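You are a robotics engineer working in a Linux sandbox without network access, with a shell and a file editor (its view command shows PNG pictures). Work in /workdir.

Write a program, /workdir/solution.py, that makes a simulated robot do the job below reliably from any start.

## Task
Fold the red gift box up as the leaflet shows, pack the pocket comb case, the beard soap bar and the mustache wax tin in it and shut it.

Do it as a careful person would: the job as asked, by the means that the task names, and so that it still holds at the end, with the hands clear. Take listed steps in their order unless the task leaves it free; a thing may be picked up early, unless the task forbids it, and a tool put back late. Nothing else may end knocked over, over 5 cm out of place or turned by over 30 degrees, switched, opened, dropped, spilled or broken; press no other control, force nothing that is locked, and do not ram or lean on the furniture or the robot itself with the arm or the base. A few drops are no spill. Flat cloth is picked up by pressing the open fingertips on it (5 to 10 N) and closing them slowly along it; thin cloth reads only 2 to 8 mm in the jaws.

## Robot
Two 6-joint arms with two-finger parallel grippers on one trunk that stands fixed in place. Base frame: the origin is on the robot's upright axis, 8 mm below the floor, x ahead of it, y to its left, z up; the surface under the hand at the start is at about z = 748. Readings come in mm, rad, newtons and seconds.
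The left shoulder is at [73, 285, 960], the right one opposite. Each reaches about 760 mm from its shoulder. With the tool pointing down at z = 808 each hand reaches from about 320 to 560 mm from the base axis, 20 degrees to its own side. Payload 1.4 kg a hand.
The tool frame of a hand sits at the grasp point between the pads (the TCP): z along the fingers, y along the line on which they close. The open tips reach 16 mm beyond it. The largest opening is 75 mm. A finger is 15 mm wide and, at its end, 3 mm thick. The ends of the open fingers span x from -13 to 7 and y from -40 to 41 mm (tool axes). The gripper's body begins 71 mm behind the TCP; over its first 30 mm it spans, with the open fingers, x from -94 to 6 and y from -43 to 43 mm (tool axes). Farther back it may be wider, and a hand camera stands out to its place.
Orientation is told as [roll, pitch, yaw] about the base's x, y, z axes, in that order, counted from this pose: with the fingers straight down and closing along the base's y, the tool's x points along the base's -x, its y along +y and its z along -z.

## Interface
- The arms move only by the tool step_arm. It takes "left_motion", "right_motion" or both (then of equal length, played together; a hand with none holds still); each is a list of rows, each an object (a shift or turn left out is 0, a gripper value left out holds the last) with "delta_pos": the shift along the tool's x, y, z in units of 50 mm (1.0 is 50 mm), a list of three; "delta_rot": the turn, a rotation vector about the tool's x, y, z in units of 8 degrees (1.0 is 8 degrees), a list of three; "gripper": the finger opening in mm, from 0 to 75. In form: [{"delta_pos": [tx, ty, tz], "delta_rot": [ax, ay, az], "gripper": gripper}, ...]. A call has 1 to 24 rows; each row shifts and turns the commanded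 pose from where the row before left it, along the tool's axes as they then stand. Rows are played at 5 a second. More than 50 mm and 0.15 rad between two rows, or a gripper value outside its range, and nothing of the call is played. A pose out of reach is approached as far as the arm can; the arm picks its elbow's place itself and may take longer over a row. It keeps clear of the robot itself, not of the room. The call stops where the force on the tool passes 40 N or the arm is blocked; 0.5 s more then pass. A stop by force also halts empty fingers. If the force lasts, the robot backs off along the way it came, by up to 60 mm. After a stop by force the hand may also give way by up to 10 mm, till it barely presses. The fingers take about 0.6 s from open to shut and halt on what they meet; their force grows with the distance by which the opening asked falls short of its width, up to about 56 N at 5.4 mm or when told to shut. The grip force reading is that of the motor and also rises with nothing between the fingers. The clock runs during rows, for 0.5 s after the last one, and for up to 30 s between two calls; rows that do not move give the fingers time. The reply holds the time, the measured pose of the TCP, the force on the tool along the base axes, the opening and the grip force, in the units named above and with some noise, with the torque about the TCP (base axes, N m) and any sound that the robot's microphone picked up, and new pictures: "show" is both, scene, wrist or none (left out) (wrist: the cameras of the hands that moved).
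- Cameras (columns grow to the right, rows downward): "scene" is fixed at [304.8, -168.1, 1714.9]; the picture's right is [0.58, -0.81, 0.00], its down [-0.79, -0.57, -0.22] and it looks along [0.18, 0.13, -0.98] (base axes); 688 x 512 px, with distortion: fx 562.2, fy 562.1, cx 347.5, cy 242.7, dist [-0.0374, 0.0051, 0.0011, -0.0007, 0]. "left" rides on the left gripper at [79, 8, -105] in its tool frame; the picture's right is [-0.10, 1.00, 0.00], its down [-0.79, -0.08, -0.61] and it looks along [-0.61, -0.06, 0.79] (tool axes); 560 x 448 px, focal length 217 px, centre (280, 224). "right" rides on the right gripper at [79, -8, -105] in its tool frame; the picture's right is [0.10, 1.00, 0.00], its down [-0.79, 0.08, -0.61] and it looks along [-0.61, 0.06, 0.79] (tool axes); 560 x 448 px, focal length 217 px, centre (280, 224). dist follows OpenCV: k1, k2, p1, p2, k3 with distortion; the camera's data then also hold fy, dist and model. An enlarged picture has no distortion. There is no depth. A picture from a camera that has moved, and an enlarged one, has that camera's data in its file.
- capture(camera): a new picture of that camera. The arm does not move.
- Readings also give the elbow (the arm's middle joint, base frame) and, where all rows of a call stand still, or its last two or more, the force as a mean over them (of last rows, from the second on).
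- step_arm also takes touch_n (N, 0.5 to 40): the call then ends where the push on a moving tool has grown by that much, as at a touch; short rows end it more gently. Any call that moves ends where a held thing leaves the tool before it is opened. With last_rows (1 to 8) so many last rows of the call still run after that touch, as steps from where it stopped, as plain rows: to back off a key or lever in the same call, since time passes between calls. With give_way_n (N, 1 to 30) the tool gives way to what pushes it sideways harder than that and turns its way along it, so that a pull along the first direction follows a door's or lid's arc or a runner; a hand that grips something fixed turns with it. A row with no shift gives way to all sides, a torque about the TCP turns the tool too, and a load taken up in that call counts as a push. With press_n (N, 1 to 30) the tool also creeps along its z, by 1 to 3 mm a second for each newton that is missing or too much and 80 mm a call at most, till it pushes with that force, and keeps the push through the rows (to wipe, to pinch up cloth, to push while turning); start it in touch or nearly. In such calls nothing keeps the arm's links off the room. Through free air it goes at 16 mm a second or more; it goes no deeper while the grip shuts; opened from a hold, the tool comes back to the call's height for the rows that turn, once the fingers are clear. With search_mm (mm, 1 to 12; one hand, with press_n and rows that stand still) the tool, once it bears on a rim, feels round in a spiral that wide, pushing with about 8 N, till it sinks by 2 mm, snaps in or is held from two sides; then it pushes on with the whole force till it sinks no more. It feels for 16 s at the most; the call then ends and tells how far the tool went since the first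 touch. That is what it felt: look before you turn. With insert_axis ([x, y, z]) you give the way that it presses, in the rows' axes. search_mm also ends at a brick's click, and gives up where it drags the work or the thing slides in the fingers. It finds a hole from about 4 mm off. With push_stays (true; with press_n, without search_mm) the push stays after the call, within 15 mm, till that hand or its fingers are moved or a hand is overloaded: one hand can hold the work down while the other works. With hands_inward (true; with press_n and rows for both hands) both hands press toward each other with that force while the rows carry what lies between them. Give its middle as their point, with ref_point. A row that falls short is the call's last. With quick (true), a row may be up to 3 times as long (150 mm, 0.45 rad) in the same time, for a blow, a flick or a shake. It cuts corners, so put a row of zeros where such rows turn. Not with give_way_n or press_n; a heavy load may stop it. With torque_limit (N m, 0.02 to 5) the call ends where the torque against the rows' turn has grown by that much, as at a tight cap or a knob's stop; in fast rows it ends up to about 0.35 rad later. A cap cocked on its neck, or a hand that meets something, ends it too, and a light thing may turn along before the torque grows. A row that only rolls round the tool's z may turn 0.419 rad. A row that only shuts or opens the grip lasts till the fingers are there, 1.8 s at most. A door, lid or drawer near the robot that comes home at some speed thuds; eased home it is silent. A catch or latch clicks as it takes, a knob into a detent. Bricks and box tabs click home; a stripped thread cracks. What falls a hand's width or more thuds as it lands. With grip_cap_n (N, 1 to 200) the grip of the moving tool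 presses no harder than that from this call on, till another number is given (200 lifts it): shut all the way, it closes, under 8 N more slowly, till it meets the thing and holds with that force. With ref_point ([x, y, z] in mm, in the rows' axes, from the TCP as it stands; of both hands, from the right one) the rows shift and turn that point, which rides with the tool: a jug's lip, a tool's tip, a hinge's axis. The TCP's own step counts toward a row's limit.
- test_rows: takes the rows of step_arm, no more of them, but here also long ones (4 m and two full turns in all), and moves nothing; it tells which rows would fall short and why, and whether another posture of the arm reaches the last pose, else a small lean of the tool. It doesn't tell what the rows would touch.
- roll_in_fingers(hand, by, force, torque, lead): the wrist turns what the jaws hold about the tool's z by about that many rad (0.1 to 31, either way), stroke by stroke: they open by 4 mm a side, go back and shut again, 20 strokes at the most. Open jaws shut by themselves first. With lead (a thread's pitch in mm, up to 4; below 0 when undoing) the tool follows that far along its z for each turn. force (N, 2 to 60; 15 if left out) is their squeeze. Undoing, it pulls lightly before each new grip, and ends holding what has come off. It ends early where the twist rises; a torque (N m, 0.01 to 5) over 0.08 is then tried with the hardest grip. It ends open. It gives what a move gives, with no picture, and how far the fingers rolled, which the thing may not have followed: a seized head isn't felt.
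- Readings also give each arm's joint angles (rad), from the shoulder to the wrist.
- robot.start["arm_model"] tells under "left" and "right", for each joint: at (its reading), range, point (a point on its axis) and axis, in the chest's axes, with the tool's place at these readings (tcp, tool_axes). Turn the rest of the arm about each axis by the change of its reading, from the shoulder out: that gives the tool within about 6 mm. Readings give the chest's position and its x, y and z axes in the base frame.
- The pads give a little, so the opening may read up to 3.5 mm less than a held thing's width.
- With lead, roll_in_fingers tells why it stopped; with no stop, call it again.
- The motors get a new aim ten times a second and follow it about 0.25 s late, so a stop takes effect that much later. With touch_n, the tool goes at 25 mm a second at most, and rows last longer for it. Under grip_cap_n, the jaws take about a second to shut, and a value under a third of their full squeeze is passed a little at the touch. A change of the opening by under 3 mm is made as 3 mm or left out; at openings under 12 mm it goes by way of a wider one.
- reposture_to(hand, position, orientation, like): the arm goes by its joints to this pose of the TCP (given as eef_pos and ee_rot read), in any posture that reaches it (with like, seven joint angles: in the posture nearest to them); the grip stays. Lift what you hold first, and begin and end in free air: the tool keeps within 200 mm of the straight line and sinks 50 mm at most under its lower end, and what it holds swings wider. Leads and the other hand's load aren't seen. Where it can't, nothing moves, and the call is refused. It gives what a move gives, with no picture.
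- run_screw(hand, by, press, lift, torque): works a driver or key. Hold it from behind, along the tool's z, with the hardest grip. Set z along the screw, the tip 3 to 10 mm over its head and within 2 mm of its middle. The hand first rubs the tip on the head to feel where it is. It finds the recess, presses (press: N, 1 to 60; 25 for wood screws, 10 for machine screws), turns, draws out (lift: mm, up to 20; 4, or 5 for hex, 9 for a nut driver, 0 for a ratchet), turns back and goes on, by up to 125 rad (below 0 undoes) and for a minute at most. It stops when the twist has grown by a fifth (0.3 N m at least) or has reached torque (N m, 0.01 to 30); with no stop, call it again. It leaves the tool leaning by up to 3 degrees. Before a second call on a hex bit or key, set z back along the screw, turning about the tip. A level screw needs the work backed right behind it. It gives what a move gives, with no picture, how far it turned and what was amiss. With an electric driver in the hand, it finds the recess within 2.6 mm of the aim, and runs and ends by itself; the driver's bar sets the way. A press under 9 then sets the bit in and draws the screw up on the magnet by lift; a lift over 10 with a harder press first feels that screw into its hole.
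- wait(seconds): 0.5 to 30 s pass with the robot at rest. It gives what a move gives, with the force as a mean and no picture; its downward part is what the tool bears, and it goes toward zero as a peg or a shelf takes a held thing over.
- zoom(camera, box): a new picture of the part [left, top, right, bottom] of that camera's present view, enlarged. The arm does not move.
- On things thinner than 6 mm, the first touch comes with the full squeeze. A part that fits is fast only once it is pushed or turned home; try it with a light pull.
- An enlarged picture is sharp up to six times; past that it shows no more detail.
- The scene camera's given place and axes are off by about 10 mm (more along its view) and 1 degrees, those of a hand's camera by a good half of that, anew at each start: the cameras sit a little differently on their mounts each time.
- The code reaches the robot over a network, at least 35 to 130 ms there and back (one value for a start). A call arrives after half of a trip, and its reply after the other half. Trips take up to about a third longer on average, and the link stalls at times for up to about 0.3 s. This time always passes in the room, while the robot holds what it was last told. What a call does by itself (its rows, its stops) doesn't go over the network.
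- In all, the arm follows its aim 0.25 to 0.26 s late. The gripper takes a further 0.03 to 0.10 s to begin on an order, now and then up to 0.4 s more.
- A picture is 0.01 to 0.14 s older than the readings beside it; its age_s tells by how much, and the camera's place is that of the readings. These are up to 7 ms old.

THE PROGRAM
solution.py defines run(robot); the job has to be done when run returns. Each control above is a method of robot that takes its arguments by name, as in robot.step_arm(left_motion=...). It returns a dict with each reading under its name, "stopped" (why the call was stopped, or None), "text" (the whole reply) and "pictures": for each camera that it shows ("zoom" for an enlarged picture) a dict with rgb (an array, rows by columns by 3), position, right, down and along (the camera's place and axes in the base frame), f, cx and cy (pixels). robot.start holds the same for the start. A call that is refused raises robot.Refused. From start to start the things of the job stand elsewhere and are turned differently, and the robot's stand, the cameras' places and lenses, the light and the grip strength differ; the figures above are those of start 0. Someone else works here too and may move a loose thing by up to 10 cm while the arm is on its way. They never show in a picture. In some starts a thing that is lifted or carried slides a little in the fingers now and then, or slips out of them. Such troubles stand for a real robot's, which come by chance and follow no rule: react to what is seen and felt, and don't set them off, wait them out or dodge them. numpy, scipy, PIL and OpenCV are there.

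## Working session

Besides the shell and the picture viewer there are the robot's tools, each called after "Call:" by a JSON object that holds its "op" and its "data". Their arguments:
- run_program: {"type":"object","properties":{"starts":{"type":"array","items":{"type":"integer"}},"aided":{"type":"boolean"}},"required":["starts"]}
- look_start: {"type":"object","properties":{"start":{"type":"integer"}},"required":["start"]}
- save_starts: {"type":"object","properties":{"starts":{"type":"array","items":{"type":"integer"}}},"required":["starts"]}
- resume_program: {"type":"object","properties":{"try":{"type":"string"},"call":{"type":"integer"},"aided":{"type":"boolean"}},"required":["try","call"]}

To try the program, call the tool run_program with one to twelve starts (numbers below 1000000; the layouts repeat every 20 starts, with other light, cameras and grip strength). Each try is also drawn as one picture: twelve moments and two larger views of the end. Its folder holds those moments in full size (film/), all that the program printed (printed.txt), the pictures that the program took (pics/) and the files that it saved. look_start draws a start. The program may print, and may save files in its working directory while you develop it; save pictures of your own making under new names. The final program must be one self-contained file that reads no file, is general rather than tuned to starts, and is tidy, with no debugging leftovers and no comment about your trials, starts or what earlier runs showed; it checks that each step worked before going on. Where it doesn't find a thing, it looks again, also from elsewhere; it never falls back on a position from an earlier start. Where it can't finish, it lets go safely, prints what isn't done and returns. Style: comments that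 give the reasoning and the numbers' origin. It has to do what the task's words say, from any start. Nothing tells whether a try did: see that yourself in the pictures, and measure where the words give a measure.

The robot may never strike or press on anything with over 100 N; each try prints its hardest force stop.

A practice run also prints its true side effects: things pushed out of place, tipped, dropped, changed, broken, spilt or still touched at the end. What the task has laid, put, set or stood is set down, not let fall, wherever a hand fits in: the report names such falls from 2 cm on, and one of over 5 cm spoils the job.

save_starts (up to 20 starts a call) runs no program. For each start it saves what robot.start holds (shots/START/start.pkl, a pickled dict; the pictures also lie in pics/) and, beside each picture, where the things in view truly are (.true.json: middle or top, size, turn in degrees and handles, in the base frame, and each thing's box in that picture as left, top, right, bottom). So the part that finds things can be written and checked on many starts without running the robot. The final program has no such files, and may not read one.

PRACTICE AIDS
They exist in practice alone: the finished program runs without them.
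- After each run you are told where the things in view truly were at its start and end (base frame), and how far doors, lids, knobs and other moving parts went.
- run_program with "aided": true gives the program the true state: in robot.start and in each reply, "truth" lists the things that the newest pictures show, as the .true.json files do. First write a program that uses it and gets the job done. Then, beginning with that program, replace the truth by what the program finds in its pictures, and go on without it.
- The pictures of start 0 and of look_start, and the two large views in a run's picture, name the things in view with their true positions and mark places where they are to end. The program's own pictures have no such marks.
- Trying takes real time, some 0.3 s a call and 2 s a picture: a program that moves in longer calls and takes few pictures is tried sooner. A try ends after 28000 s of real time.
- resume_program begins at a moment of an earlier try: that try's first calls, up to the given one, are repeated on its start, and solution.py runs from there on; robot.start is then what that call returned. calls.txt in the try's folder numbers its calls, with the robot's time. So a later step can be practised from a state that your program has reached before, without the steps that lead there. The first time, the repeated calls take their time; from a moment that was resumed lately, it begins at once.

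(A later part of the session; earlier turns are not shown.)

Call:
{"op": "run_program", "data": {"starts": [182,185,187,189,191,192,193,196,197,198,214,215]}}

```text
start 182: the program ran to its end; ended at 2695 s after 1350 calls; force stops 0; side effects: none; picture: runs/159_start182/film.png
truly, at the start (base frame, mm): red gift box middle [294.0, -11.0, 738.0], turned -96.0 degrees; pocket comb case middle [451.0, -274.0, 745.0], turned 103.0 degrees; red gift box inside top [298.0, -12.0, 739.0], turned -96.0 degrees; beard soap bar middle [376.0, -442.0, 746.0], turned -41.0 degrees; mustache wax tin middle [416.0, 338.0, 746.0], turned 178.0 degrees; red gift box front wall middle [210.0, -2.0, 738.0], turned to 0.0 degrees (shut 90.0, open 0.0); red gift box left outer wall middle [306.0, 106.0, 738.0], turned to -0.0 degrees (shut 90.0, open 0.0); red gift box left front ear middle [223.0, 107.0, 738.0], turned to -0.0 degrees (shut 90.0, open 0.0); red gift box left wall top middle [310.0, 137.0, 738.0], turned to 0.0 degrees (shut 90.0, open 0.0); red gift box back wall middle [379.0, -20.0, 738.0], turned to -0.0 degrees (shut 90.0, open 0.0); red gift box left back ear middle [389.0, 90.0, 738.0], turned to 0.0 degrees (shut 90.0, open 0.0); red gift box left inner wall middle [313.0, 167.0, 738.0], turned to 0.0 degrees (shut 90.0, open 0.0); red gift box right front ear middle [200.0, -113.0, 738.0], turned to -0.0 degrees (shut 90.0, open 0.0); red gift box right outer wall middle [282.0, -128.0, 738.0], turned to -0.0 degrees (shut 90.0, open 0.0); red gift box right inner wall middle [276.0, -190.0, 738.0], turned to 0.0 degrees (shut 90.0, open 0.0); red gift box right wall top middle [279.0, -159.0, 738.0], turned to 0.0 degrees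 (shut 90.0, open 0.0)
truly, at the end (base frame, mm): red gift box middle [398.0, 4.0, 738.0], turned -93.0 degrees; pocket comb case middle [378.0, -12.0, 747.0], turned -97.0 degrees; red gift box inside top [402.0, 4.0, 739.0], turned -93.0 degrees; mustache wax tin middle [426.0, 47.0, 748.0], turned -125.0 degrees; red gift box left wall top middle [404.0, 90.0, 796.0], turned to 95.8 degrees (shut 90.0, open 0.0); red gift box right wall top middle [393.0, -82.0, 796.0], turned to 95.6 degrees (shut 90.0, open 0.0); red gift box left outer wall middle [404.0, 93.0, 767.0], turned to 89.6 degrees (shut 90.0, open 0.0); red gift box right outer wall middle [393.0, -84.0, 767.0], turned to 89.6 degrees (shut 90.0, open 0.0); red gift box left inner wall middle [403.0, 87.0, 767.0], turned to 83.5 degrees (shut 90.0, open 0.0); red gift box left lid wing middle [402.0, 82.0, 772.0], turned to 96.2 degrees (shut 90.0, open 0.0); red gift box right lid wing middle [393.0, -76.0, 772.0], turned to 88.6 degrees (shut 90.0, open 0.0); red gift box right inner wall middle [393.0, -79.0, 767.0], turned to 84.1 degrees (shut 90.0, open 0.0); red gift box right back ear middle [424.0, -84.0, 765.0], turned to 89.5 degrees (shut 90.0, open 0.0); red gift box left back ear middle [434.0, 88.0, 765.0], turned to 89.5 degrees (shut 90.0, open 0.0); red gift box lid middle [398.0, 4.0, 794.0], turned to 91.1 degrees (shut 90.0, open 0.0); red gift box front wall middle [342.0, 8.0, 767.0], turned to 89.3 degrees (shut 90.0, open 0.0)
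truly, parts that move: red gift box front wall turns from 90 (shut) to 0 (open) degrees: 0 at the start, 0 to 152 on the way, 89.3 at the end; red gift box left outer wall turns from 90 (shut) to 0 (open) degrees: -0 at the start, -0.3 to 90.5 on the way, 89.6 at the end; red gift box left front ear turns from 90 (shut) to 0 (open) degrees: -0 at the start, -27.6 to 157.9 on the way, 89.5 at the end; red gift box left wall top turns from 90 (shut) to 0 (open) degrees: 0 at the start, -0.8 to 97.3 on the way, 95.8 at the end; red gift box back wall turns from 90 (shut) to 0 (open) degrees: -0 at the start, -0 to 152.7 on the way, 91.1 at the end; red gift box left back ear turns from 90 (shut) to 0 (open) degrees: 0 at the start, -27.6 to 159.1 on the way, 89.5 at the end; red gift box left inner wall turns from 90 (shut) to 0 (open) degrees: 0 at the start, 0 to 106.8 on the way, 83.5 at the end; red gift box right front ear turns from 90 (shut) to 0 (open) degrees: -0 at the start, -27.6 to 157.3 on the way, 89.5 at the end
The box is folded, packed and shut.

start 185: the program ran to its end; ended at 2933 s after 1378 calls; force stops 0; side effects: none; picture: runs/159_start185/film.png
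truly, at the start (base frame, mm): red gift box middle [305.0, -30.0, 732.0], turned -110.0 degrees; pocket comb case middle [344.0, -309.0, 739.0], turned -39.0 degrees; red gift box inside top [309.0, -31.0, 733.0], turned -110.0 degrees; beard soap bar middle [491.0, -230.0, 740.0], turned -38.0 degrees; mustache wax tin middle [349.0, 317.0, 740.0], turned 9.0 degrees; red gift box right back ear middle [347.0, -162.0, 732.0], turned to 0.0 degrees (shut 90.0, open 0.0); red gift box left front ear middle [264.0, 102.0, 732.0], turned to -0.0 degrees (shut 90.0, open 0.0); red gift box front wall middle [226.0, -2.0, 732.0], turned to 0.0 degrees (shut 90.0, open 0.0); red gift box left outer wall middle [345.0, 81.0, 732.0], turned to -0.0 degrees (shut 90.0, open 0.0); red gift box right lid wing middle [432.0, -183.0, 732.0], turned to 0.0 degrees (shut 90.0, open 0.0); red gift box right wall top middle [255.0, -170.0, 732.0], turned to 0.0 degrees (shut 90.0, open 0.0); red gift box right outer wall middle [266.0, -141.0, 732.0], turned to -0.0 degrees (shut 90.0, open 0.0); red gift box left wall top middle [355.0, 110.0, 732.0], turned to 0.0 degrees (shut 90.0, open 0.0); red gift box right inner wall middle [245.0, -199.0, 732.0], turned to 0.0 degrees (shut 90.0, open 0.0); red gift box left inner wall middle [366.0, 139.0, 732.0], turned to 0.0 degrees (shut 90.0, open 0.0); red gift box back wall middle [385.0, -59.0, 732.0], turned to -0.0 degrees (shut 90.0, open 0.0)
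truly, at the end (base frame, mm): red gift box middle [393.0, 5.0, 732.0], turned -90.0 degrees; red gift box inside top [397.0, 5.0, 733.0], turned -90.0 degrees; beard soap bar middle [419.0, -32.0, 742.0], turned 93.0 degrees; mustache wax tin middle [417.0, 47.0, 742.0], turned 66.0 degrees; red gift box left wall top middle [393.0, 92.0, 789.0], turned to 95.8 degrees (shut 90.0, open 0.0); red gift box right wall top middle [394.0, -81.0, 789.0], turned to 95.7 degrees (shut 90.0, open 0.0); red gift box left front ear middle [361.0, 91.0, 759.0], turned to 89.5 degrees (shut 90.0, open 0.0); red gift box left outer wall middle [393.0, 94.0, 761.0], turned to 89.6 degrees (shut 90.0, open 0.0); red gift box left lid wing middle [392.0, 85.0, 766.0], turned to 90.6 degrees (shut 90.0, open 0.0); red gift box left inner wall middle [393.0, 89.0, 761.0], turned to 83.5 degrees (shut 90.0, open 0.0); red gift box right outer wall middle [394.0, -83.0, 761.0], turned to 89.6 degrees (shut 90.0, open 0.0); red gift box right lid wing middle [393.0, -74.0, 766.0], turned to 90.7 degrees (shut 90.0, open 0.0); red gift box left back ear middle [424.0, 92.0, 759.0], turned to 89.5 degrees (shut 90.0, open 0.0); red gift box lid middle [393.0, 5.0, 788.0], turned to 91.0 degrees (shut 90.0, open 0.0); red gift box front wall middle [337.0, 5.0, 760.0], turned to 89.2 degrees (shut 90.0, open 0.0); red gift box tuck flap middle [339.0, 5.0, 760.0], turned to 88.6 degrees (shut 90.0, open 0.0)
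truly, parts that move: red gift box right back ear turns from 90 (shut) to 0 (open) degrees: 0 at the start, -29.7 to 160.4 on the way, 89.5 at the end; red gift box left front ear turns from 90 (shut) to 0 (open) degrees: -0 at the start, -31.8 to 159.6 on the way, 89.5 at the end; red gift box front wall turns from 90 (shut) to 0 (open) degrees: 0 at the start, 0 to 154 on the way, 89.2 at the end; red gift box left outer wall turns from 90 (shut) to 0 (open) degrees: -0 at the start, -0 to 90.5 on the way, 89.6 at the end; red gift box right lid wing turns from 90 (shut) to 0 (open) degrees: 0 at the start, -1 to 153.4 on the way, 90.7 at the end; red gift box right wall top turns from 90 (shut) to 0 (open) degrees: 0 at the start, -0.2 to 103.1 on the way, 95.7 at the end; red gift box right outer wall turns from 90 (shut) to 0 (open) degrees: -0 at the start, -3.3 to 90.5 on the way, 89.6 at the end; red gift box left wall top turns from 90 (shut) to 0 (open) degrees: 0 at the start, -0.4 to 97.4 on the way, 95.8 at the end
The box is folded, packed and shut.

start 187: the program ran to its end; ended at 1937 s after 1173 calls; force stops 0; side effects: none; picture: runs/159_start187/film.png
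truly, at the start (base frame, mm): red gift box middle [339.0, 69.0, 751.0], turned -112.0 degrees; pocket comb case middle [513.0, -251.0, 758.0], turned -8.0 degrees; red gift box inside top [342.0, 67.0, 752.0], turned -112.0 degrees; beard soap bar middle [342.0, -277.0, 759.0], turned -62.0 degrees; mustache wax tin middle [469.0, 218.0, 760.0], turned -138.0 degrees; red gift box front wall middle [260.0, 101.0, 751.0], turned to -0.0 degrees (shut 90.0, open 0.0); red gift box right inner wall middle [270.0, -98.0, 751.0], turned to -0.0 degrees (shut 90.0, open 0.0); red gift box right back ear middle [374.0, -65.0, 751.0], turned to 0.0 degrees (shut 90.0, open 0.0); red gift box right wall top middle [282.0, -69.0, 751.0], turned to -0.0 degrees (shut 90.0, open 0.0); red gift box right front ear middle [219.0, -2.0, 751.0], turned to -0.0 degrees (shut 90.0, open 0.0); red gift box right lid wing middle [458.0, -90.0, 751.0], turned to 0.0 degrees (shut 90.0, open 0.0); red gift box right outer wall middle [294.0, -40.0, 751.0], turned to -0.0 degrees (shut 90.0, open 0.0); red gift box left front ear middle [304.0, 203.0, 751.0], turned to -0.0 degrees (shut 90.0, open 0.0); red gift box left outer wall middle [383.0, 177.0, 751.0], turned to -0.0 degrees (shut 90.0, open 0.0); red gift box back wall middle [417.0, 36.0, 751.0], turned to 0.0 degrees (shut 90.0, open 0.0); red gift box left wall top middle [395.0, 206.0, 751.0], turned to 0.0 degrees (shut 90.0, open 0.0)
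truly, at the end (base frame, mm): red gift box middle [391.0, 0.0, 751.0], turned -92.0 degrees; pocket comb case middle [373.0, -14.0, 760.0], turned 92.0 degrees; red gift box inside top [395.0, -1.0, 752.0], turned -92.0 degrees; mustache wax tin middle [414.0, 43.0, 761.0], turned -49.0 degrees; red gift box left wall top middle [394.0, 86.0, 808.0], turned to 96.5 degrees (shut 90.0, open 0.0); red gift box right wall top middle [387.0, -87.0, 808.0], turned to 96.3 degrees (shut 90.0, open 0.0); red gift box left front ear middle [362.0, 87.0, 778.0], turned to 89.5 degrees (shut 90.0, open 0.0); red gift box left outer wall middle [394.0, 88.0, 780.0], turned to 89.6 degrees (shut 90.0, open 0.0); red gift box left inner wall middle [394.0, 83.0, 780.0], turned to 83.7 degrees (shut 90.0, open 0.0); red gift box left lid wing middle [393.0, 79.0, 785.0], turned to 92.4 degrees (shut 90.0, open 0.0); red gift box right outer wall middle [387.0, -89.0, 780.0], turned to 89.6 degrees (shut 90.0, open 0.0); red gift box right lid wing middle [387.0, -80.0, 785.0], turned to 90.6 degrees (shut 90.0, open 0.0); red gift box right inner wall middle [387.0, -84.0, 780.0], turned to 83.5 degrees (shut 90.0, open 0.0); red gift box left back ear middle [425.0, 84.0, 778.0], turned to 89.5 degrees (shut 90.0, open 0.0); red gift box right back ear middle [418.0, -88.0, 778.0], turned to 89.5 degrees (shut 90.0, open 0.0); red gift box lid middle [391.0, 0.0, 807.0], turned to 91.1 degrees (shut 90.0, open 0.0)
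truly, parts that move: red gift box front wall turns from 90 (shut) to 0 (open) degrees: -0 at the start, -0 to 156.1 on the way, 89.3 at the end; red gift box right inner wall turns from 90 (shut) to 0 (open) degrees: -0 at the start, -0.4 to 107.6 on the way, 83.5 at the end; red gift box right back ear turns from 90 (shut) to 0 (open) degrees: 0 at the start, -29.7 to 159.3 on the way, 89.5 at the end; red gift box right wall top turns from 90 (shut) to 0 (open) degrees: -0 at the start, -0.4 to 103.4 on the way, 96.3 at the end; red gift box right front ear turns from 90 (shut) to 0 (open) degrees: -0 at the start, -42 to 156.8 on the way, 89.5 at the end; red gift box right lid wing turns from 90 (shut) to 0 (open) degrees: 0 at the start, 0 to 153.3 on the way, 90.6 at the end; red gift box right outer wall turns from 90 (shut) to 0 (open) degrees: -0 at the start, -0.2 to 90.5 on the way, 89.6 at the end; red gift box left front ear turns from 90 (shut) to 0 (open) degrees: -0 at the start, -40.9 to 157.1 on the way, 89.5 at the end
The box is folded, packed and shut.

start 189: the program ran to its end; ended at 1859 s after 1156 calls; force stops 0; side effects: none; picture: runs/159_start189/film.png
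truly, at the start (base frame, mm): red gift box middle [417.0, 44.0, 743.0], turned -138.0 degrees; pocket comb case middle [534.0, -263.0, 750.0], turned 2.0 degrees; red gift box inside top [420.0, 41.0, 744.0], turned -138.0 degrees; beard soap bar middle [413.0, -228.0, 751.0], turned 131.0 degrees; mustache wax tin middle [418.0, 331.0, 751.0], turned 18.0 degrees; red gift box front wall middle [361.0, 107.0, 743.0], turned to 0.0 degrees (shut 90.0, open 0.0); red gift box right back ear middle [391.0, -92.0, 743.0], turned to 0.0 degrees (shut 90.0, open 0.0); red gift box left front ear middle [444.0, 180.0, 743.0], turned to -0.0 degrees (shut 90.0, open 0.0); red gift box right lid wing middle [455.0, -151.0, 743.0], turned to 0.0 degrees (shut 90.0, open 0.0); red gift box right inner wall middle [283.0, -76.0, 743.0], turned to 0.0 degrees (shut 90.0, open 0.0); red gift box right wall top middle [306.0, -55.0, 743.0], turned to 0.0 degrees (shut 90.0, open 0.0); red gift box right outer wall middle [330.0, -34.0, 743.0], turned to -0.0 degrees (shut 90.0, open 0.0); red gift box right front ear middle [279.0, 33.0, 743.0], turned to -0.0 degrees (shut 90.0, open 0.0); red gift box left outer wall middle [505.0, 122.0, 743.0], turned to -0.0 degrees (shut 90.0, open 0.0); red gift box left wall top middle [528.0, 143.0, 743.0], turned to 0.0 degrees (shut 90.0, open 0.0); red gift box back wall middle [474.0, -20.0, 743.0], turned to -0.0 degrees (shut 90.0, open 0.0)
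truly, at the end (base frame, mm): red gift box middle [387.0, 3.0, 743.0], turned -94.0 degrees; pocket comb case middle [372.0, -11.0, 752.0], turned 85.0 degrees; red gift box inside top [391.0, 3.0, 744.0], turned -94.0 degrees; beard soap bar middle [411.0, -35.0, 753.0], turned -93.0 degrees; mustache wax tin middle [418.0, 45.0, 753.0], turned 76.0 degrees; red gift box left wall top middle [393.0, 89.0, 801.0], turned to 95.4 degrees (shut 90.0, open 0.0); red gift box right wall top middle [381.0, -83.0, 801.0], turned to 95.1 degrees (shut 90.0, open 0.0); red gift box left front ear middle [361.0, 91.0, 771.0], turned to 89.5 degrees (shut 90.0, open 0.0); red gift box left outer wall middle [393.0, 91.0, 772.0], turned to 89.6 degrees (shut 90.0, open 0.0); red gift box right front ear middle [349.0, -81.0, 771.0], turned to 89.5 degrees (shut 90.0, open 0.0); red gift box right outer wall middle [380.0, -85.0, 772.0], turned to 89.6 degrees (shut 90.0, open 0.0); red gift box left inner wall middle [393.0, 86.0, 772.0], turned to 83.9 degrees (shut 90.0, open 0.0); red gift box right inner wall middle [381.0, -80.0, 772.0], turned to 84.4 degrees (shut 90.0, open 0.0); red gift box right lid wing middle [380.0, -76.0, 777.0], turned to 92.2 degrees (shut 90.0, open 0.0); red gift box right back ear middle [411.0, -85.0, 770.0], turned to 89.5 degrees (shut 90.0, open 0.0); red gift box front wall middle [331.0, 7.0, 772.0], turned to 89.3 degrees (shut 90.0, open 0.0)
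truly, parts that move: red gift box front wall turns from 90 (shut) to 0 (open) degrees: 0 at the start, 0 to 156.7 on the way, 89.3 at the end; red gift box right back ear turns from 90 (shut) to 0 (open) degrees: 0 at the start, -30.7 to 154.1 on the way, 89.5 at the end; red gift box left front ear turns from 90 (shut) to 0 (open) degrees: -0 at the start, -43.5 to 156.7 on the way, 89.5 at the end; red gift box right lid wing turns from 90 (shut) to 0 (open) degrees: 0 at the start, 0 to 155.8 on the way, 92.2 at the end; red gift box right inner wall turns from 90 (shut) to 0 (open) degrees: 0 at the start, 0 to 108 on the way, 84.4 at the end; red gift box right wall top turns from 90 (shut) to 0 (open) degrees: 0 at the start, -1 to 95.8 on the way, 95.1 at the end; red gift box right outer wall turns from 90 (shut) to 0 (open) degrees: -0 at the start, -0.8 to 90.5 on the way, 89.6 at the end; red gift box right front ear turns from 90 (shut) to 0 (open) degrees: -0 at the start, -44.4 to 156.8 on the way, 89.5 at the end
The box is folded, packed and shut.

start 191: the program ran to its end; ended at 1981 s after 1143 calls; force stops 0; side effects: none; picture: runs/159_start191/film.png
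truly, at the start (base frame, mm): red gift box middle [309.0, -145.0, 751.0], turned -131.0 degrees; pocket comb case middle [465.0, -308.0, 760.0], turned -64.0 degrees; red gift box inside top [312.0, -147.0, 752.0], turned -131.0 degrees; beard soap bar middle [317.0, -315.0, 761.0], turned 86.0 degrees; mustache wax tin middle [392.0, 194.0, 759.0], turned 111.0 degrees; red gift box left front ear middle [319.0, -6.0, 751.0], turned to -0.0 degrees (shut 90.0, open 0.0); red gift box right back ear middle [299.0, -283.0, 751.0], turned to -0.0 degrees (shut 90.0, open 0.0); red gift box front wall middle [245.0, -89.0, 751.0], turned to 0.0 degrees (shut 90.0, open 0.0); red gift box right outer wall middle [232.0, -233.0, 751.0], turned to 0.0 degrees (shut 90.0, open 0.0); red gift box right wall top middle [211.0, -257.0, 751.0], turned to 0.0 degrees (shut 90.0, open 0.0); red gift box left outer wall middle [386.0, -56.0, 751.0], turned to -0.0 degrees (shut 90.0, open 0.0); red gift box left wall top middle [407.0, -32.0, 751.0], turned to -0.0 degrees (shut 90.0, open 0.0); red gift box right inner wall middle [191.0, -280.0, 751.0], turned to 0.0 degrees (shut 90.0, open 0.0); red gift box right lid wing middle [371.0, -333.0, 751.0], turned to -0.0 degrees (shut 90.0, open 0.0); red gift box back wall middle [373.0, -200.0, 751.0], turned to -0.0 degrees (shut 90.0, open 0.0); red gift box left inner wall middle [427.0, -9.0, 751.0], turned to -0.0 degrees (shut 90.0, open 0.0)
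truly, at the end (base frame, mm): red gift box middle [395.0, 6.0, 751.0], turned -90.0 degrees; pocket comb case middle [384.0, -10.0, 760.0], turned 91.0 degrees; red gift box inside top [399.0, 6.0, 752.0], turned -90.0 degrees; mustache wax tin middle [424.0, 52.0, 761.0], turned -152.0 degrees; red gift box left wall top middle [394.0, 92.0, 809.0], turned to 96.2 degrees (shut 90.0, open 0.0); red gift box right wall top middle [396.0, -80.0, 809.0], turned to 96.4 degrees (shut 90.0, open 0.0); red gift box left front ear middle [363.0, 92.0, 779.0], turned to 89.6 degrees (shut 90.0, open 0.0); red gift box left outer wall middle [394.0, 95.0, 780.0], turned to 89.6 degrees (shut 90.0, open 0.0); red gift box left inner wall middle [394.0, 90.0, 780.0], turned to 83.9 degrees (shut 90.0, open 0.0); red gift box left lid wing middle [394.0, 85.0, 785.0], turned to 92.5 degrees (shut 90.0, open 0.0); red gift box right outer wall middle [396.0, -82.0, 780.0], turned to 89.6 degrees (shut 90.0, open 0.0); red gift box right lid wing middle [395.0, -72.0, 785.0], turned to 94.4 degrees (shut 90.0, open 0.0); red gift box left back ear middle [425.0, 92.0, 778.0], turned to 89.9 degrees (shut 90.0, open 0.0); red gift box lid middle [395.0, 6.0, 807.0], turned to 91.1 degrees (shut 90.0, open 0.0); red gift box front wall middle [339.0, 6.0, 780.0], turned to 89.3 degrees (shut 90.0, open 0.0); red gift box tuck flap middle [341.0, 6.0, 779.0], turned to 88.5 degrees (shut 90.0, open 0.0)
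truly, parts that move: red gift box left front ear turns from 90 (shut) to 0 (open) degrees: -0 at the start, -33.6 to 156.9 on the way, 89.6 at the end; red gift box right back ear turns from 90 (shut) to 0 (open) degrees: -0 at the start, -19.8 to 156.1 on the way, 89.5 at the end; red gift box front wall turns from 90 (shut) to 0 (open) degrees: 0 at the start, 0 to 153.8 on the way, 89.3 at the end; red gift box right outer wall turns from 90 (shut) to 0 (open) degrees: 0 at the start, -2.5 to 90.5 on the way, 89.6 at the end; red gift box right wall top turns from 90 (shut) to 0 (open) degrees: 0 at the start, -0.4 to 103.5 on the way, 96.4 at the end; red gift box left outer wall turns from 90 (shut) to 0 (open) degrees: -0 at the start, -0.3 to 90.5 on the way, 89.6 at the end; red gift box left wall top turns from 90 (shut) to 0 (open) degrees: -0 at the start, -0.2 to 103.2 on the way, 96.2 at the end; red gift box right inner wall turns from 90 (shut) to 0 (open) degrees: 0 at the start, 0 to 106.9 on the way, 83.4 at the end
The box is folded, packed and shut.

start 192: the program ran to its end; ended at 1899 s after 1111 calls; force stops 0; side effects: none; picture: runs/159_start192/film.png
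truly, at the start (base frame, mm): red gift box middle [315.0, -67.0, 745.0], turned -98.0 degrees; pocket comb case middle [261.0, -258.0, 754.0], turned -108.0 degrees; red gift box inside top [319.0, -68.0, 746.0], turned -98.0 degrees; beard soap bar middle [401.0, -245.0, 754.0], turned 18.0 degrees; mustache wax tin middle [325.0, 319.0, 753.0], turned -61.0 degrees; red gift box left front ear middle [247.0, 54.0, 745.0], turned to -0.0 degrees (shut 90.0, open 0.0); red gift box left outer wall middle [331.0, 49.0, 745.0], turned to -0.0 degrees (shut 90.0, open 0.0); red gift box left wall top middle [335.0, 80.0, 745.0], turned to 0.0 degrees (shut 90.0, open 0.0); red gift box front wall middle [231.0, -55.0, 745.0], turned to 0.0 degrees (shut 90.0, open 0.0); red gift box left inner wall middle [340.0, 111.0, 745.0], turned to 0.0 degrees (shut 90.0, open 0.0); red gift box left back ear middle [413.0, 31.0, 745.0], turned to 0.0 degrees (shut 90.0, open 0.0); red gift box right outer wall middle [299.0, -183.0, 745.0], turned to -0.0 degrees (shut 90.0, open 0.0); red gift box right wall top middle [294.0, -214.0, 745.0], turned to -0.0 degrees (shut 90.0, open 0.0); red gift box right front ear middle [217.0, -165.0, 745.0], turned to -0.0 degrees (shut 90.0, open 0.0); red gift box back wall middle [399.0, -79.0, 745.0], turned to -0.0 degrees (shut 90.0, open 0.0); red gift box right inner wall middle [290.0, -245.0, 745.0], turned to -0.0 degrees (shut 90.0, open 0.0)
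truly, at the end (base frame, mm): red gift box middle [387.0, 3.0, 745.0], turned -91.0 degrees; red gift box inside top [391.0, 3.0, 746.0], turned -91.0 degrees; beard soap bar middle [410.0, -34.0, 756.0], turned 89.0 degrees; mustache wax tin middle [406.0, 45.0, 755.0], turned -2.0 degrees; red gift box left wall top middle [389.0, 89.0, 803.0], turned to 95.8 degrees (shut 90.0, open 0.0); red gift box right wall top middle [385.0, -83.0, 803.0], turned to 95.6 degrees (shut 90.0, open 0.0); red gift box left front ear middle [357.0, 90.0, 773.0], turned to 89.7 degrees (shut 90.0, open 0.0); red gift box left outer wall middle [389.0, 92.0, 774.0], turned to 89.6 degrees (shut 90.0, open 0.0); red gift box left inner wall middle [389.0, 87.0, 774.0], turned to 83.5 degrees (shut 90.0, open 0.0); red gift box left lid wing middle [388.0, 82.0, 779.0], turned to 94.2 degrees (shut 90.0, open 0.0); red gift box right outer wall middle [385.0, -85.0, 774.0], turned to 89.6 degrees (shut 90.0, open 0.0); red gift box right lid wing middle [385.0, -76.0, 779.0], turned to 91.6 degrees (shut 90.0, open 0.0); red gift box left back ear middle [420.0, 89.0, 772.0], turned to 89.7 degrees (shut 90.0, open 0.0); red gift box right back ear middle [416.0, -83.0, 772.0], turned to 89.5 degrees (shut 90.0, open 0.0); red gift box lid middle [387.0, 3.0, 801.0], turned to 91.4 degrees (shut 90.0, open 0.0); red gift box front wall middle [331.0, 4.0, 774.0], turned to 89.4 degrees (shut 90.0, open 0.0)
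truly, parts that move: red gift box left front ear turns from 90 (shut) to 0 (open) degrees: -0 at the start, -27.5 to 159.5 on the way, 89.7 at the end; red gift box left outer wall turns from 90 (shut) to 0 (open) degrees: -0 at the start, -0 to 90.5 on the way, 89.6 at the end; red gift box left wall top turns from 90 (shut) to 0 (open) degrees: 0 at the start, -1.2 to 96.8 on the way, 95.8 at the end; red gift box front wall turns from 90 (shut) to 0 (open) degrees: 0 at the start, 0 to 152.6 on the way, 89.4 at the end; red gift box left inner wall turns from 90 (shut) to 0 (open) degrees: 0 at the start, 0 to 111.7 on the way, 83.5 at the end; red gift box left back ear turns from 90 (shut) to 0 (open) degrees: 0 at the start, -27.6 to 159.9 on the way, 89.7 at the end; red gift box right outer wall turns from 90 (shut) to 0 (open) degrees: -0 at the start, -1.2 to 90.6 on the way, 89.6 at the end; red gift box right wall top turns from 90 (shut) to 0 (open) degrees: -0 at the start, -0.2 to 103.2 on the way, 95.6 at the end
The box is folded, packed and shut.

start 193: the program ran to its end; ended at 1985 s after 1156 calls; force stops 0; side effects: none; picture: runs/159_start193/film.png
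truly, at the start (base frame, mm): red gift box middle [328.0, 72.0, 743.0], turned -101.0 degrees; pocket comb case middle [502.0, -202.0, 750.0], turned 141.0 degrees; red gift box inside top [331.0, 71.0, 744.0], turned -101.0 degrees; beard soap bar middle [301.0, -310.0, 752.0], turned 112.0 degrees; mustache wax tin middle [292.0, 377.0, 751.0], turned 29.0 degrees; red gift box left outer wall middle [349.0, 188.0, 743.0], turned to -0.0 degrees (shut 90.0, open 0.0); red gift box left wall top middle [355.0, 218.0, 743.0], turned to 0.0 degrees (shut 90.0, open 0.0); red gift box left inner wall middle [360.0, 249.0, 743.0], turned to 0.0 degrees (shut 90.0, open 0.0); red gift box left back ear middle [430.0, 166.0, 743.0], turned to 0.0 degrees (shut 90.0, open 0.0); red gift box left front ear middle [266.0, 196.0, 743.0], turned to -0.0 degrees (shut 90.0, open 0.0); red gift box right wall top middle [300.0, -74.0, 743.0], turned to 0.0 degrees (shut 90.0, open 0.0); red gift box right inner wall middle [295.0, -104.0, 743.0], turned to 0.0 degrees (shut 90.0, open 0.0); red gift box back wall middle [411.0, 57.0, 743.0], turned to -0.0 degrees (shut 90.0, open 0.0); red gift box front wall middle [244.0, 88.0, 743.0], turned to 0.0 degrees (shut 90.0, open 0.0); red gift box right outer wall middle [306.0, -43.0, 743.0], turned to -0.0 degrees (shut 90.0, open 0.0); red gift box right front ear middle [225.0, -21.0, 743.0], turned to -0.0 degrees (shut 90.0, open 0.0)
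truly, at the end (base frame, mm): red gift box middle [389.0, 5.0, 743.0], turned -88.0 degrees; pocket comb case middle [374.0, -14.0, 752.0], turned -82.0 degrees; red gift box inside top [393.0, 5.0, 744.0], turned -88.0 degrees; mustache wax tin middle [408.0, 49.0, 753.0], turned -61.0 degrees; red gift box left wall top middle [387.0, 91.0, 801.0], turned to 96.6 degrees (shut 90.0, open 0.0); red gift box right wall top middle [392.0, -81.0, 801.0], turned to 95.7 degrees (shut 90.0, open 0.0); red gift box left front ear middle [355.0, 90.0, 771.0], turned to 89.5 degrees (shut 90.0, open 0.0); red gift box left outer wall middle [387.0, 93.0, 773.0], turned to 89.6 degrees (shut 90.0, open 0.0); red gift box left inner wall middle [387.0, 89.0, 772.0], turned to 83.5 degrees (shut 90.0, open 0.0); red gift box left lid wing middle [386.0, 84.0, 778.0], turned to 92.3 degrees (shut 90.0, open 0.0); red gift box right outer wall middle [392.0, -84.0, 773.0], turned to 89.6 degrees (shut 90.0, open 0.0); red gift box right lid wing middle [391.0, -75.0, 778.0], turned to 89.5 degrees (shut 90.0, open 0.0); red gift box left back ear middle [418.0, 92.0, 770.0], turned to 89.5 degrees (shut 90.0, open 0.0); red gift box right back ear middle [423.0, -80.0, 770.0], turned to 89.5 degrees (shut 90.0, open 0.0); red gift box lid middle [390.0, 5.0, 799.0], turned to 91.1 degrees (shut 90.0, open 0.0); red gift box front wall middle [333.0, 3.0, 772.0], turned to 89.3 degrees (shut 90.0, open 0.0)
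truly, parts that move: red gift box left outer wall turns from 90 (shut) to 0 (open) degrees: -0 at the start, -0.4 to 90.5 on the way, 89.6 at the end; red gift box left wall top turns from 90 (shut) to 0 (open) degrees: 0 at the start, -0.2 to 102.5 on the way, 96.6 at the end; red gift box left inner wall turns from 90 (shut) to 0 (open) degrees: 0 at the start, 0 to 97.3 on the way, 83.5 at the end; red gift box left back ear turns from 90 (shut) to 0 (open) degrees: 0 at the start, -27.3 to 156 on the way, 89.5 at the end; red gift box left front ear turns from 90 (shut) to 0 (open) degrees: -0 at the start, -38.3 to 156.8 on the way, 89.5 at the end; red gift box right wall top turns from 90 (shut) to 0 (open) degrees: 0 at the start, -0.3 to 103.2 on the way, 95.7 at the end; red gift box right inner wall turns from 90 (shut) to 0 (open) degrees: 0 at the start, 0 to 96 on the way, 84 at the end; red gift box back wall turns from 90 (shut) to 0 (open) degrees: -0 at the start, -0 to 150.9 on the way, 91 at the end
The box is folded, packed and shut.

start 196: the program ran to its end; ended at 1953 s after 1174 calls; force stops 0; side effects: none; picture: runs/159_start196/film.png
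truly, at the start (base frame, mm): red gift box middle [409.0, -161.0, 738.0], turned -93.0 degrees; pocket comb case middle [537.0, -378.0, 745.0], turned -38.0 degrees; red gift box inside top [413.0, -161.0, 739.0], turned -93.0 degrees; beard soap bar middle [374.0, -323.0, 748.0], turned -62.0 degrees; mustache wax tin middle [380.0, 244.0, 746.0], turned -89.0 degrees; red gift box left front ear middle [332.0, -46.0, 738.0], turned to -0.0 degrees (shut 90.0, open 0.0); red gift box left wall top middle [417.0, -12.0, 738.0], turned to 0.0 degrees (shut 90.0, open 0.0); red gift box left inner wall middle [419.0, 19.0, 738.0], turned to 0.0 degrees (shut 90.0, open 0.0); red gift box left outer wall middle [416.0, -43.0, 738.0], turned to -0.0 degrees (shut 90.0, open 0.0); red gift box front wall middle [325.0, -156.0, 738.0], turned to 0.0 degrees (shut 90.0, open 0.0); red gift box right front ear middle [320.0, -266.0, 738.0], turned to -0.0 degrees (shut 90.0, open 0.0); red gift box right wall top middle [401.0, -309.0, 738.0], turned to 0.0 degrees (shut 90.0, open 0.0); red gift box right outer wall middle [403.0, -278.0, 738.0], turned to -0.0 degrees (shut 90.0, open 0.0); red gift box left back ear middle [498.0, -55.0, 738.0], turned to 0.0 degrees (shut 90.0, open 0.0); red gift box right inner wall middle [399.0, -340.0, 738.0], turned to 0.0 degrees (shut 90.0, open 0.0); red gift box back wall middle [494.0, -165.0, 738.0], turned to -0.0 degrees (shut 90.0, open 0.0)
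truly, at the end (base frame, mm): red gift box middle [394.0, 4.0, 738.0], turned -92.0 degrees; pocket comb case middle [367.0, -8.0, 747.0], turned 83.0 degrees; red gift box inside top [398.0, 4.0, 739.0], turned -92.0 degrees; mustache wax tin middle [416.0, 47.0, 748.0], turned 0.0 degrees; red gift box left wall top middle [397.0, 90.0, 795.0], turned to 96.7 degrees (shut 90.0, open 0.0); red gift box left front ear middle [365.0, 91.0, 765.0], turned to 89.5 degrees (shut 90.0, open 0.0); red gift box right wall top middle [391.0, -82.0, 795.0], turned to 95.6 degrees (shut 90.0, open 0.0); red gift box left outer wall middle [397.0, 92.0, 767.0], turned to 89.6 degrees (shut 90.0, open 0.0); red gift box left inner wall middle [397.0, 88.0, 767.0], turned to 83.6 degrees (shut 90.0, open 0.0); red gift box right outer wall middle [391.0, -84.0, 767.0], turned to 89.6 degrees (shut 90.0, open 0.0); red gift box right lid wing middle [391.0, -76.0, 772.0], turned to 90.6 degrees (shut 90.0, open 0.0); red gift box left back ear middle [428.0, 89.0, 765.0], turned to 89.5 degrees (shut 90.0, open 0.0); red gift box right back ear middle [422.0, -83.0, 765.0], turned to 89.5 degrees (shut 90.0, open 0.0); red gift box lid middle [394.0, 4.0, 794.0], turned to 91.0 degrees (shut 90.0, open 0.0); red gift box front wall middle [338.0, 6.0, 766.0], turned to 89.3 degrees (shut 90.0, open 0.0); red gift box tuck flap middle [340.0, 6.0, 765.0], turned to 88.5 degrees (shut 90.0, open 0.0)
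truly, parts that move: red gift box left front ear turns from 90 (shut) to 0 (open) degrees: -0 at the start, -28.3 to 158.2 on the way, 89.5 at the end; red gift box left wall top turns from 90 (shut) to 0 (open) degrees: 0 at the start, -1.2 to 102.9 on the way, 96.7 at the end; red gift box left inner wall turns from 90 (shut) to 0 (open) degrees: 0 at the start, -0.5 to 110.7 on the way, 83.6 at the end; red gift box left outer wall turns from 90 (shut) to 0 (open) degrees: -0 at the start, -0 to 90.5 on the way, 89.6 at the end; red gift box front wall turns from 90 (shut) to 0 (open) degrees: 0 at the start, 0 to 153.2 on the way, 89.3 at the end; red gift box right front ear turns from 90 (shut) to 0 (open) degrees: -0 at the start, -30.8 to 156.2 on the way, 89.5 at the end; red gift box right wall top turns from 90 (shut) to 0 (open) degrees: 0 at the start, -0.5 to 102.4 on the way, 95.6 at the end; red gift box right outer wall turns from 90 (shut) to 0 (open) degrees: -0 at the start, -0.6 to 90.6 on the way, 89.6 at the end
The box is folded, packed and shut.

start 197: the program ran to its end; ended at 2062 s after 1248 calls; force stops 1, the hardest at 40 N; side effects: none; picture: runs/159_start197/film.png
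truly, at the start (base frame, mm): red gift box middle [239.0, -64.0, 733.0], turned -112.0 degrees; pocket comb case middle [429.0, -319.0, 740.0], turned 118.0 degrees; red gift box inside top [243.0, -66.0, 734.0], turned -112.0 degrees; beard soap bar middle [323.0, -449.0, 741.0], turned 29.0 degrees; mustache wax tin middle [390.0, 240.0, 741.0], turned 87.0 degrees; red gift box left outer wall middle [284.0, 45.0, 733.0], turned to -0.0 degrees (shut 90.0, open 0.0); red gift box left wall top middle [295.0, 74.0, 733.0], turned to 0.0 degrees (shut 90.0, open 0.0); red gift box left front ear middle [204.0, 69.0, 733.0], turned to -0.0 degrees (shut 90.0, open 0.0); red gift box left inner wall middle [307.0, 102.0, 733.0], turned to 0.0 degrees (shut 90.0, open 0.0); red gift box left back ear middle [358.0, 7.0, 733.0], turned to 0.0 degrees (shut 90.0, open 0.0); red gift box right lid wing middle [359.0, -223.0, 733.0], turned to 0.0 degrees (shut 90.0, open 0.0); red gift box front wall middle [161.0, -32.0, 733.0], turned to 0.0 degrees (shut 90.0, open 0.0); red gift box back wall middle [318.0, -96.0, 733.0], turned to -0.0 degrees (shut 90.0, open 0.0); red gift box right back ear middle [275.0, -198.0, 733.0], turned to 0.0 degrees (shut 90.0, open 0.0); red gift box left lid wing middle [436.0, -34.0, 733.0], turned to 0.0 degrees (shut 90.0, open 0.0); red gift box tuck flap middle [471.0, -158.0, 733.0], turned to -0.0 degrees (shut 90.0, open 0.0)
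truly, at the end (base frame, mm): red gift box middle [404.0, -4.0, 733.0], turned -94.0 degrees; red gift box inside top [408.0, -4.0, 734.0], turned -94.0 degrees; mustache wax tin middle [425.0, 38.0, 743.0], turned 176.0 degrees; red gift box left wall top middle [409.0, 82.0, 791.0], turned to 96.1 degrees (shut 90.0, open 0.0); red gift box right wall top middle [399.0, -90.0, 791.0], turned to 95.6 degrees (shut 90.0, open 0.0); red gift box left outer wall middle [410.0, 84.0, 762.0], turned to 89.6 degrees (shut 90.0, open 0.0); red gift box right outer wall middle [398.0, -92.0, 762.0], turned to 89.6 degrees (shut 90.0, open 0.0); red gift box left inner wall middle [409.0, 79.0, 762.0], turned to 84.0 degrees (shut 90.0, open 0.0); red gift box right lid wing middle [398.0, -83.0, 767.0], turned to 91.1 degrees (shut 90.0, open 0.0); red gift box left lid wing middle [408.0, 74.0, 767.0], turned to 95.7 degrees (shut 90.0, open 0.0); red gift box left back ear middle [440.0, 80.0, 760.0], turned to 89.9 degrees (shut 90.0, open 0.0); red gift box lid middle [404.0, -4.0, 789.0], turned to 91.0 degrees (shut 90.0, open 0.0); red gift box front wall middle [348.0, -1.0, 761.0], turned to 89.3 degrees (shut 90.0, open 0.0); red gift box tuck flap middle [350.0, -1.0, 761.0], turned to 88.6 degrees (shut 90.0, open 0.0); red gift box back wall middle [459.0, -8.0, 762.0], turned to 91.1 degrees (shut 90.0, open 0.0); gift box leaflet middle [684.0, -65.0, 864.0], turned -92.0 degrees
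truly, parts that move: red gift box left outer wall turns from 90 (shut) to 0 (open) degrees: -0 at the start, -0.3 to 90.5 on the way, 89.6 at the end; red gift box left wall top turns from 90 (shut) to 0 (open) degrees: 0 at the start, -0.6 to 103.2 on the way, 96.1 at the end; red gift box left front ear turns from 90 (shut) to 0 (open) degrees: -0 at the start, -42.3 to 157.5 on the way, 89.6 at the end; red gift box left inner wall turns from 90 (shut) to 0 (open) degrees: 0 at the start, -0.5 to 106.6 on the way, 84 at the end; red gift box left back ear turns from 90 (shut) to 0 (open) degrees: 0 at the start, -26.9 to 160.4 on the way, 89.9 at the end; red gift box right lid wing turns from 90 (shut) to 0 (open) degrees: 0 at the start, -0.2 to 154.3 on the way, 91.1 at the end; red gift box front wall turns from 90 (shut) to 0 (open) degrees: 0 at the start, 0 to 156.1 on the way, 89.3 at the end; red gift box back wall turns from 90 (shut) to 0 (open) degrees: -0 at the start, -0 to 150.7 on the way, 91.1 at the end
fold the left back_ear: stopped in row 11 (right hand): the force on the tool passed its limit at 40 N (the readings are from after the stop); the commanded pose is now the measured one
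The box is folded, packed and shut.

start 198: the program ran to its end; ended at 276 s after 206 calls; force stops 0; side effects: none; picture: runs/159_start198/film.png
truly, at the start (base frame, mm): red gift box middle [250.0, -29.0, 731.0], turned -68.0 degrees; pocket comb case middle [489.0, -248.0, 738.0], turned 133.0 degrees; red gift box inside top [254.0, -27.0, 732.0], turned -68.0 degrees; beard soap bar middle [195.0, -217.0, 741.0], turned -118.0 degrees; mustache wax tin middle [349.0, 313.0, 739.0], turned 2.0 degrees; red gift box right inner wall middle [317.0, -196.0, 731.0], turned to 0.0 degrees (shut 90.0, open 0.0); red gift box left back ear middle [287.0, 105.0, 731.0], turned to 0.0 degrees (shut 90.0, open 0.0); red gift box left outer wall middle [207.0, 80.0, 731.0], turned to -0.0 degrees (shut 90.0, open 0.0); red gift box right wall top middle [306.0, -167.0, 731.0], turned to 0.0 degrees (shut 90.0, open 0.0); red gift box left wall top middle [195.0, 109.0, 731.0], turned to -0.0 degrees (shut 90.0, open 0.0); red gift box left inner wall middle [183.0, 138.0, 731.0], turned to 0.0 degrees (shut 90.0, open 0.0); red gift box right outer wall middle [294.0, -138.0, 731.0], turned to -0.0 degrees (shut 90.0, open 0.0); red gift box back wall middle [329.0, 3.0, 731.0], turned to -0.0 degrees (shut 90.0, open 0.0); red gift box left lid wing middle [371.0, 129.0, 731.0], turned to 0.0 degrees (shut 90.0, open 0.0); red gift box right front ear middle [214.0, -163.0, 731.0], turned to -0.0 degrees (shut 90.0, open 0.0); red gift box right back ear middle [369.0, -101.0, 731.0], turned to 0.0 degrees (shut 90.0, open 0.0)
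truly, at the end (base frame, mm): red gift box middle [250.0, -29.0, 731.0], turned -68.0 degrees; pocket comb case middle [419.0, -362.0, 738.0], turned 163.0 degrees; red gift box inside top [254.0, -27.0, 732.0], turned -68.0 degrees; beard soap bar middle [195.0, -217.0, 741.0], turned -118.0 degrees; mustache wax tin middle [415.0, 360.0, 739.0], turned 3.0 degrees; red gift box right inner wall middle [317.0, -196.0, 731.0], turned to 0.0 degrees (shut 90.0, open 0.0); red gift box right wall top middle [306.0, -167.0, 731.0], turned to 0.0 degrees (shut 90.0, open 0.0); red gift box right outer wall middle [294.0, -138.0, 731.0], turned to -0.0 degrees (shut 90.0, open 0.0); red gift box right front ear middle [214.0, -163.0, 731.0], turned to -0.0 degrees (shut 90.0, open 0.0); red gift box left lid wing middle [371.0, 129.0, 731.0], turned to 0.0 degrees (shut 90.0, open 0.0); red gift box left back ear middle [287.0, 105.0, 731.0], turned to 0.0 degrees (shut 90.0, open 0.0); red gift box right back ear middle [369.0, -101.0, 731.0], turned to 0.0 degrees (shut 90.0, open 0.0); red gift box left inner wall middle [183.0, 138.0, 731.0], turned to 0.0 degrees (shut 90.0, open 0.0); red gift box left wall top middle [195.0, 109.0, 731.0], turned to -0.0 degrees (shut 90.0, open 0.0); red gift box left outer wall middle [207.0, 80.0, 731.0], turned to -0.0 degrees (shut 90.0, open 0.0); red gift box front wall middle [172.0, -60.0, 731.0], turned to -0.0 degrees (shut 90.0, open 0.0)
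truly, parts that move: red gift box right inner wall turns from 90 (shut) to 0 (open) degrees: 0 at the start, 0 to 0 on the way, 0 at the end; red gift box left back ear turns from 90 (shut) to 0 (open) degrees: 0 at the start, 0 to 0 on the way, 0 at the end; red gift box left outer wall turns from 90 (shut) to 0 (open) degrees: -0 at the start, -0 to -0 on the way, -0 at the end; red gift box right wall top turns from 90 (shut) to 0 (open) degrees: 0 at the start, 0 to 0 on the way, 0 at the end; red gift box left wall top turns from 90 (shut) to 0 (open) degrees: -0 at the start, -0 to -0 on the way, -0 at the end; red gift box left inner wall turns from 90 (shut) to 0 (open) degrees: 0 at the start, 0 to 0 on the way, 0 at the end; red gift box right outer wall turns from 90 (shut) to 0 (open) degrees: -0 at the start, -0 to -0 on the way, -0 at the end; red gift box back wall turns from 90 (shut) to 0 (open) degrees: -0 at the start, -0 to -0 on the way, -0 at the end
move the soap bar aside: right hand out of reach, approached as far as the arm can: row 13 (row 13: the arm would meet the robot's body; short by 5.0 mm and 0.035 rad)
move the soap bar aside: right hand out of reach, approached as far as the arm can: row 13 (row 13: the arm would meet the robot's body; short by 9.0 mm and 0.052 rad)
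move the soap bar aside: right hand out of reach, approached as far as the arm can: row 13 (row 13: the arm would meet the robot's body; short by 6.0 mm and 0.035 rad)
move the soap bar aside: right hand out of reach, approached as far as the arm can: row 13 (row 13: the arm would meet the robot's body; short by 7.0 mm and 0.035 rad)
move the soap bar aside: right hand out of reach, approached as far as the arm can: row 13 (row 13: the arm would meet the robot's body; short by 8.0 mm and 0.035 rad)
move the soap bar aside: right hand out of reach, approached as far as the arm can: row 13 (row 13: the arm would meet the robot's body; short by 7.0 mm and 0.035 rad)
Stopped: could not move the soap bar aside.  Not done: clear table, lift back wall, lift front wall, stand long walls, fold ears, fold left side, fold right side, pack things, make room for flaps, fold flaps, shut lid

start 214: the program ran to its end; ended at 2198 s after 1287 calls; force stops 0; side effects: none; picture: runs/159_start214/film.png
truly, at the start (base frame, mm): red gift box middle [298.0, -159.0, 737.0], turned -97.0 degrees; pocket comb case middle [478.0, -444.0, 744.0], turned 73.0 degrees; red gift box inside top [302.0, -159.0, 738.0], turned -97.0 degrees; beard soap bar middle [292.0, -422.0, 746.0], turned 68.0 degrees; mustache wax tin middle [326.0, 195.0, 745.0], turned -111.0 degrees; red gift box left wall top middle [315.0, -11.0, 737.0], turned to 0.0 degrees (shut 90.0, open 0.0); red gift box left inner wall middle [318.0, 19.0, 737.0], turned to 0.0 degrees (shut 90.0, open 0.0); red gift box left outer wall middle [311.0, -42.0, 737.0], turned to -0.0 degrees (shut 90.0, open 0.0); red gift box left front ear middle [228.0, -40.0, 737.0], turned to -0.0 degrees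 (shut 90.0, open 0.0); red gift box left back ear middle [393.0, -59.0, 737.0], turned to 0.0 degrees (shut 90.0, open 0.0); red gift box front wall middle [214.0, -149.0, 737.0], turned to 0.0 degrees (shut 90.0, open 0.0); red gift box right outer wall middle [285.0, -276.0, 737.0], turned to -0.0 degrees (shut 90.0, open 0.0); red gift box right wall top middle [281.0, -307.0, 737.0], turned to 0.0 degrees (shut 90.0, open 0.0); red gift box right inner wall middle [278.0, -338.0, 737.0], turned to 0.0 degrees (shut 90.0, open 0.0); red gift box right front ear middle [203.0, -259.0, 737.0], turned to -0.0 degrees (shut 90.0, open 0.0); red gift box back wall middle [383.0, -169.0, 737.0], turned to -0.0 degrees (shut 90.0, open 0.0)
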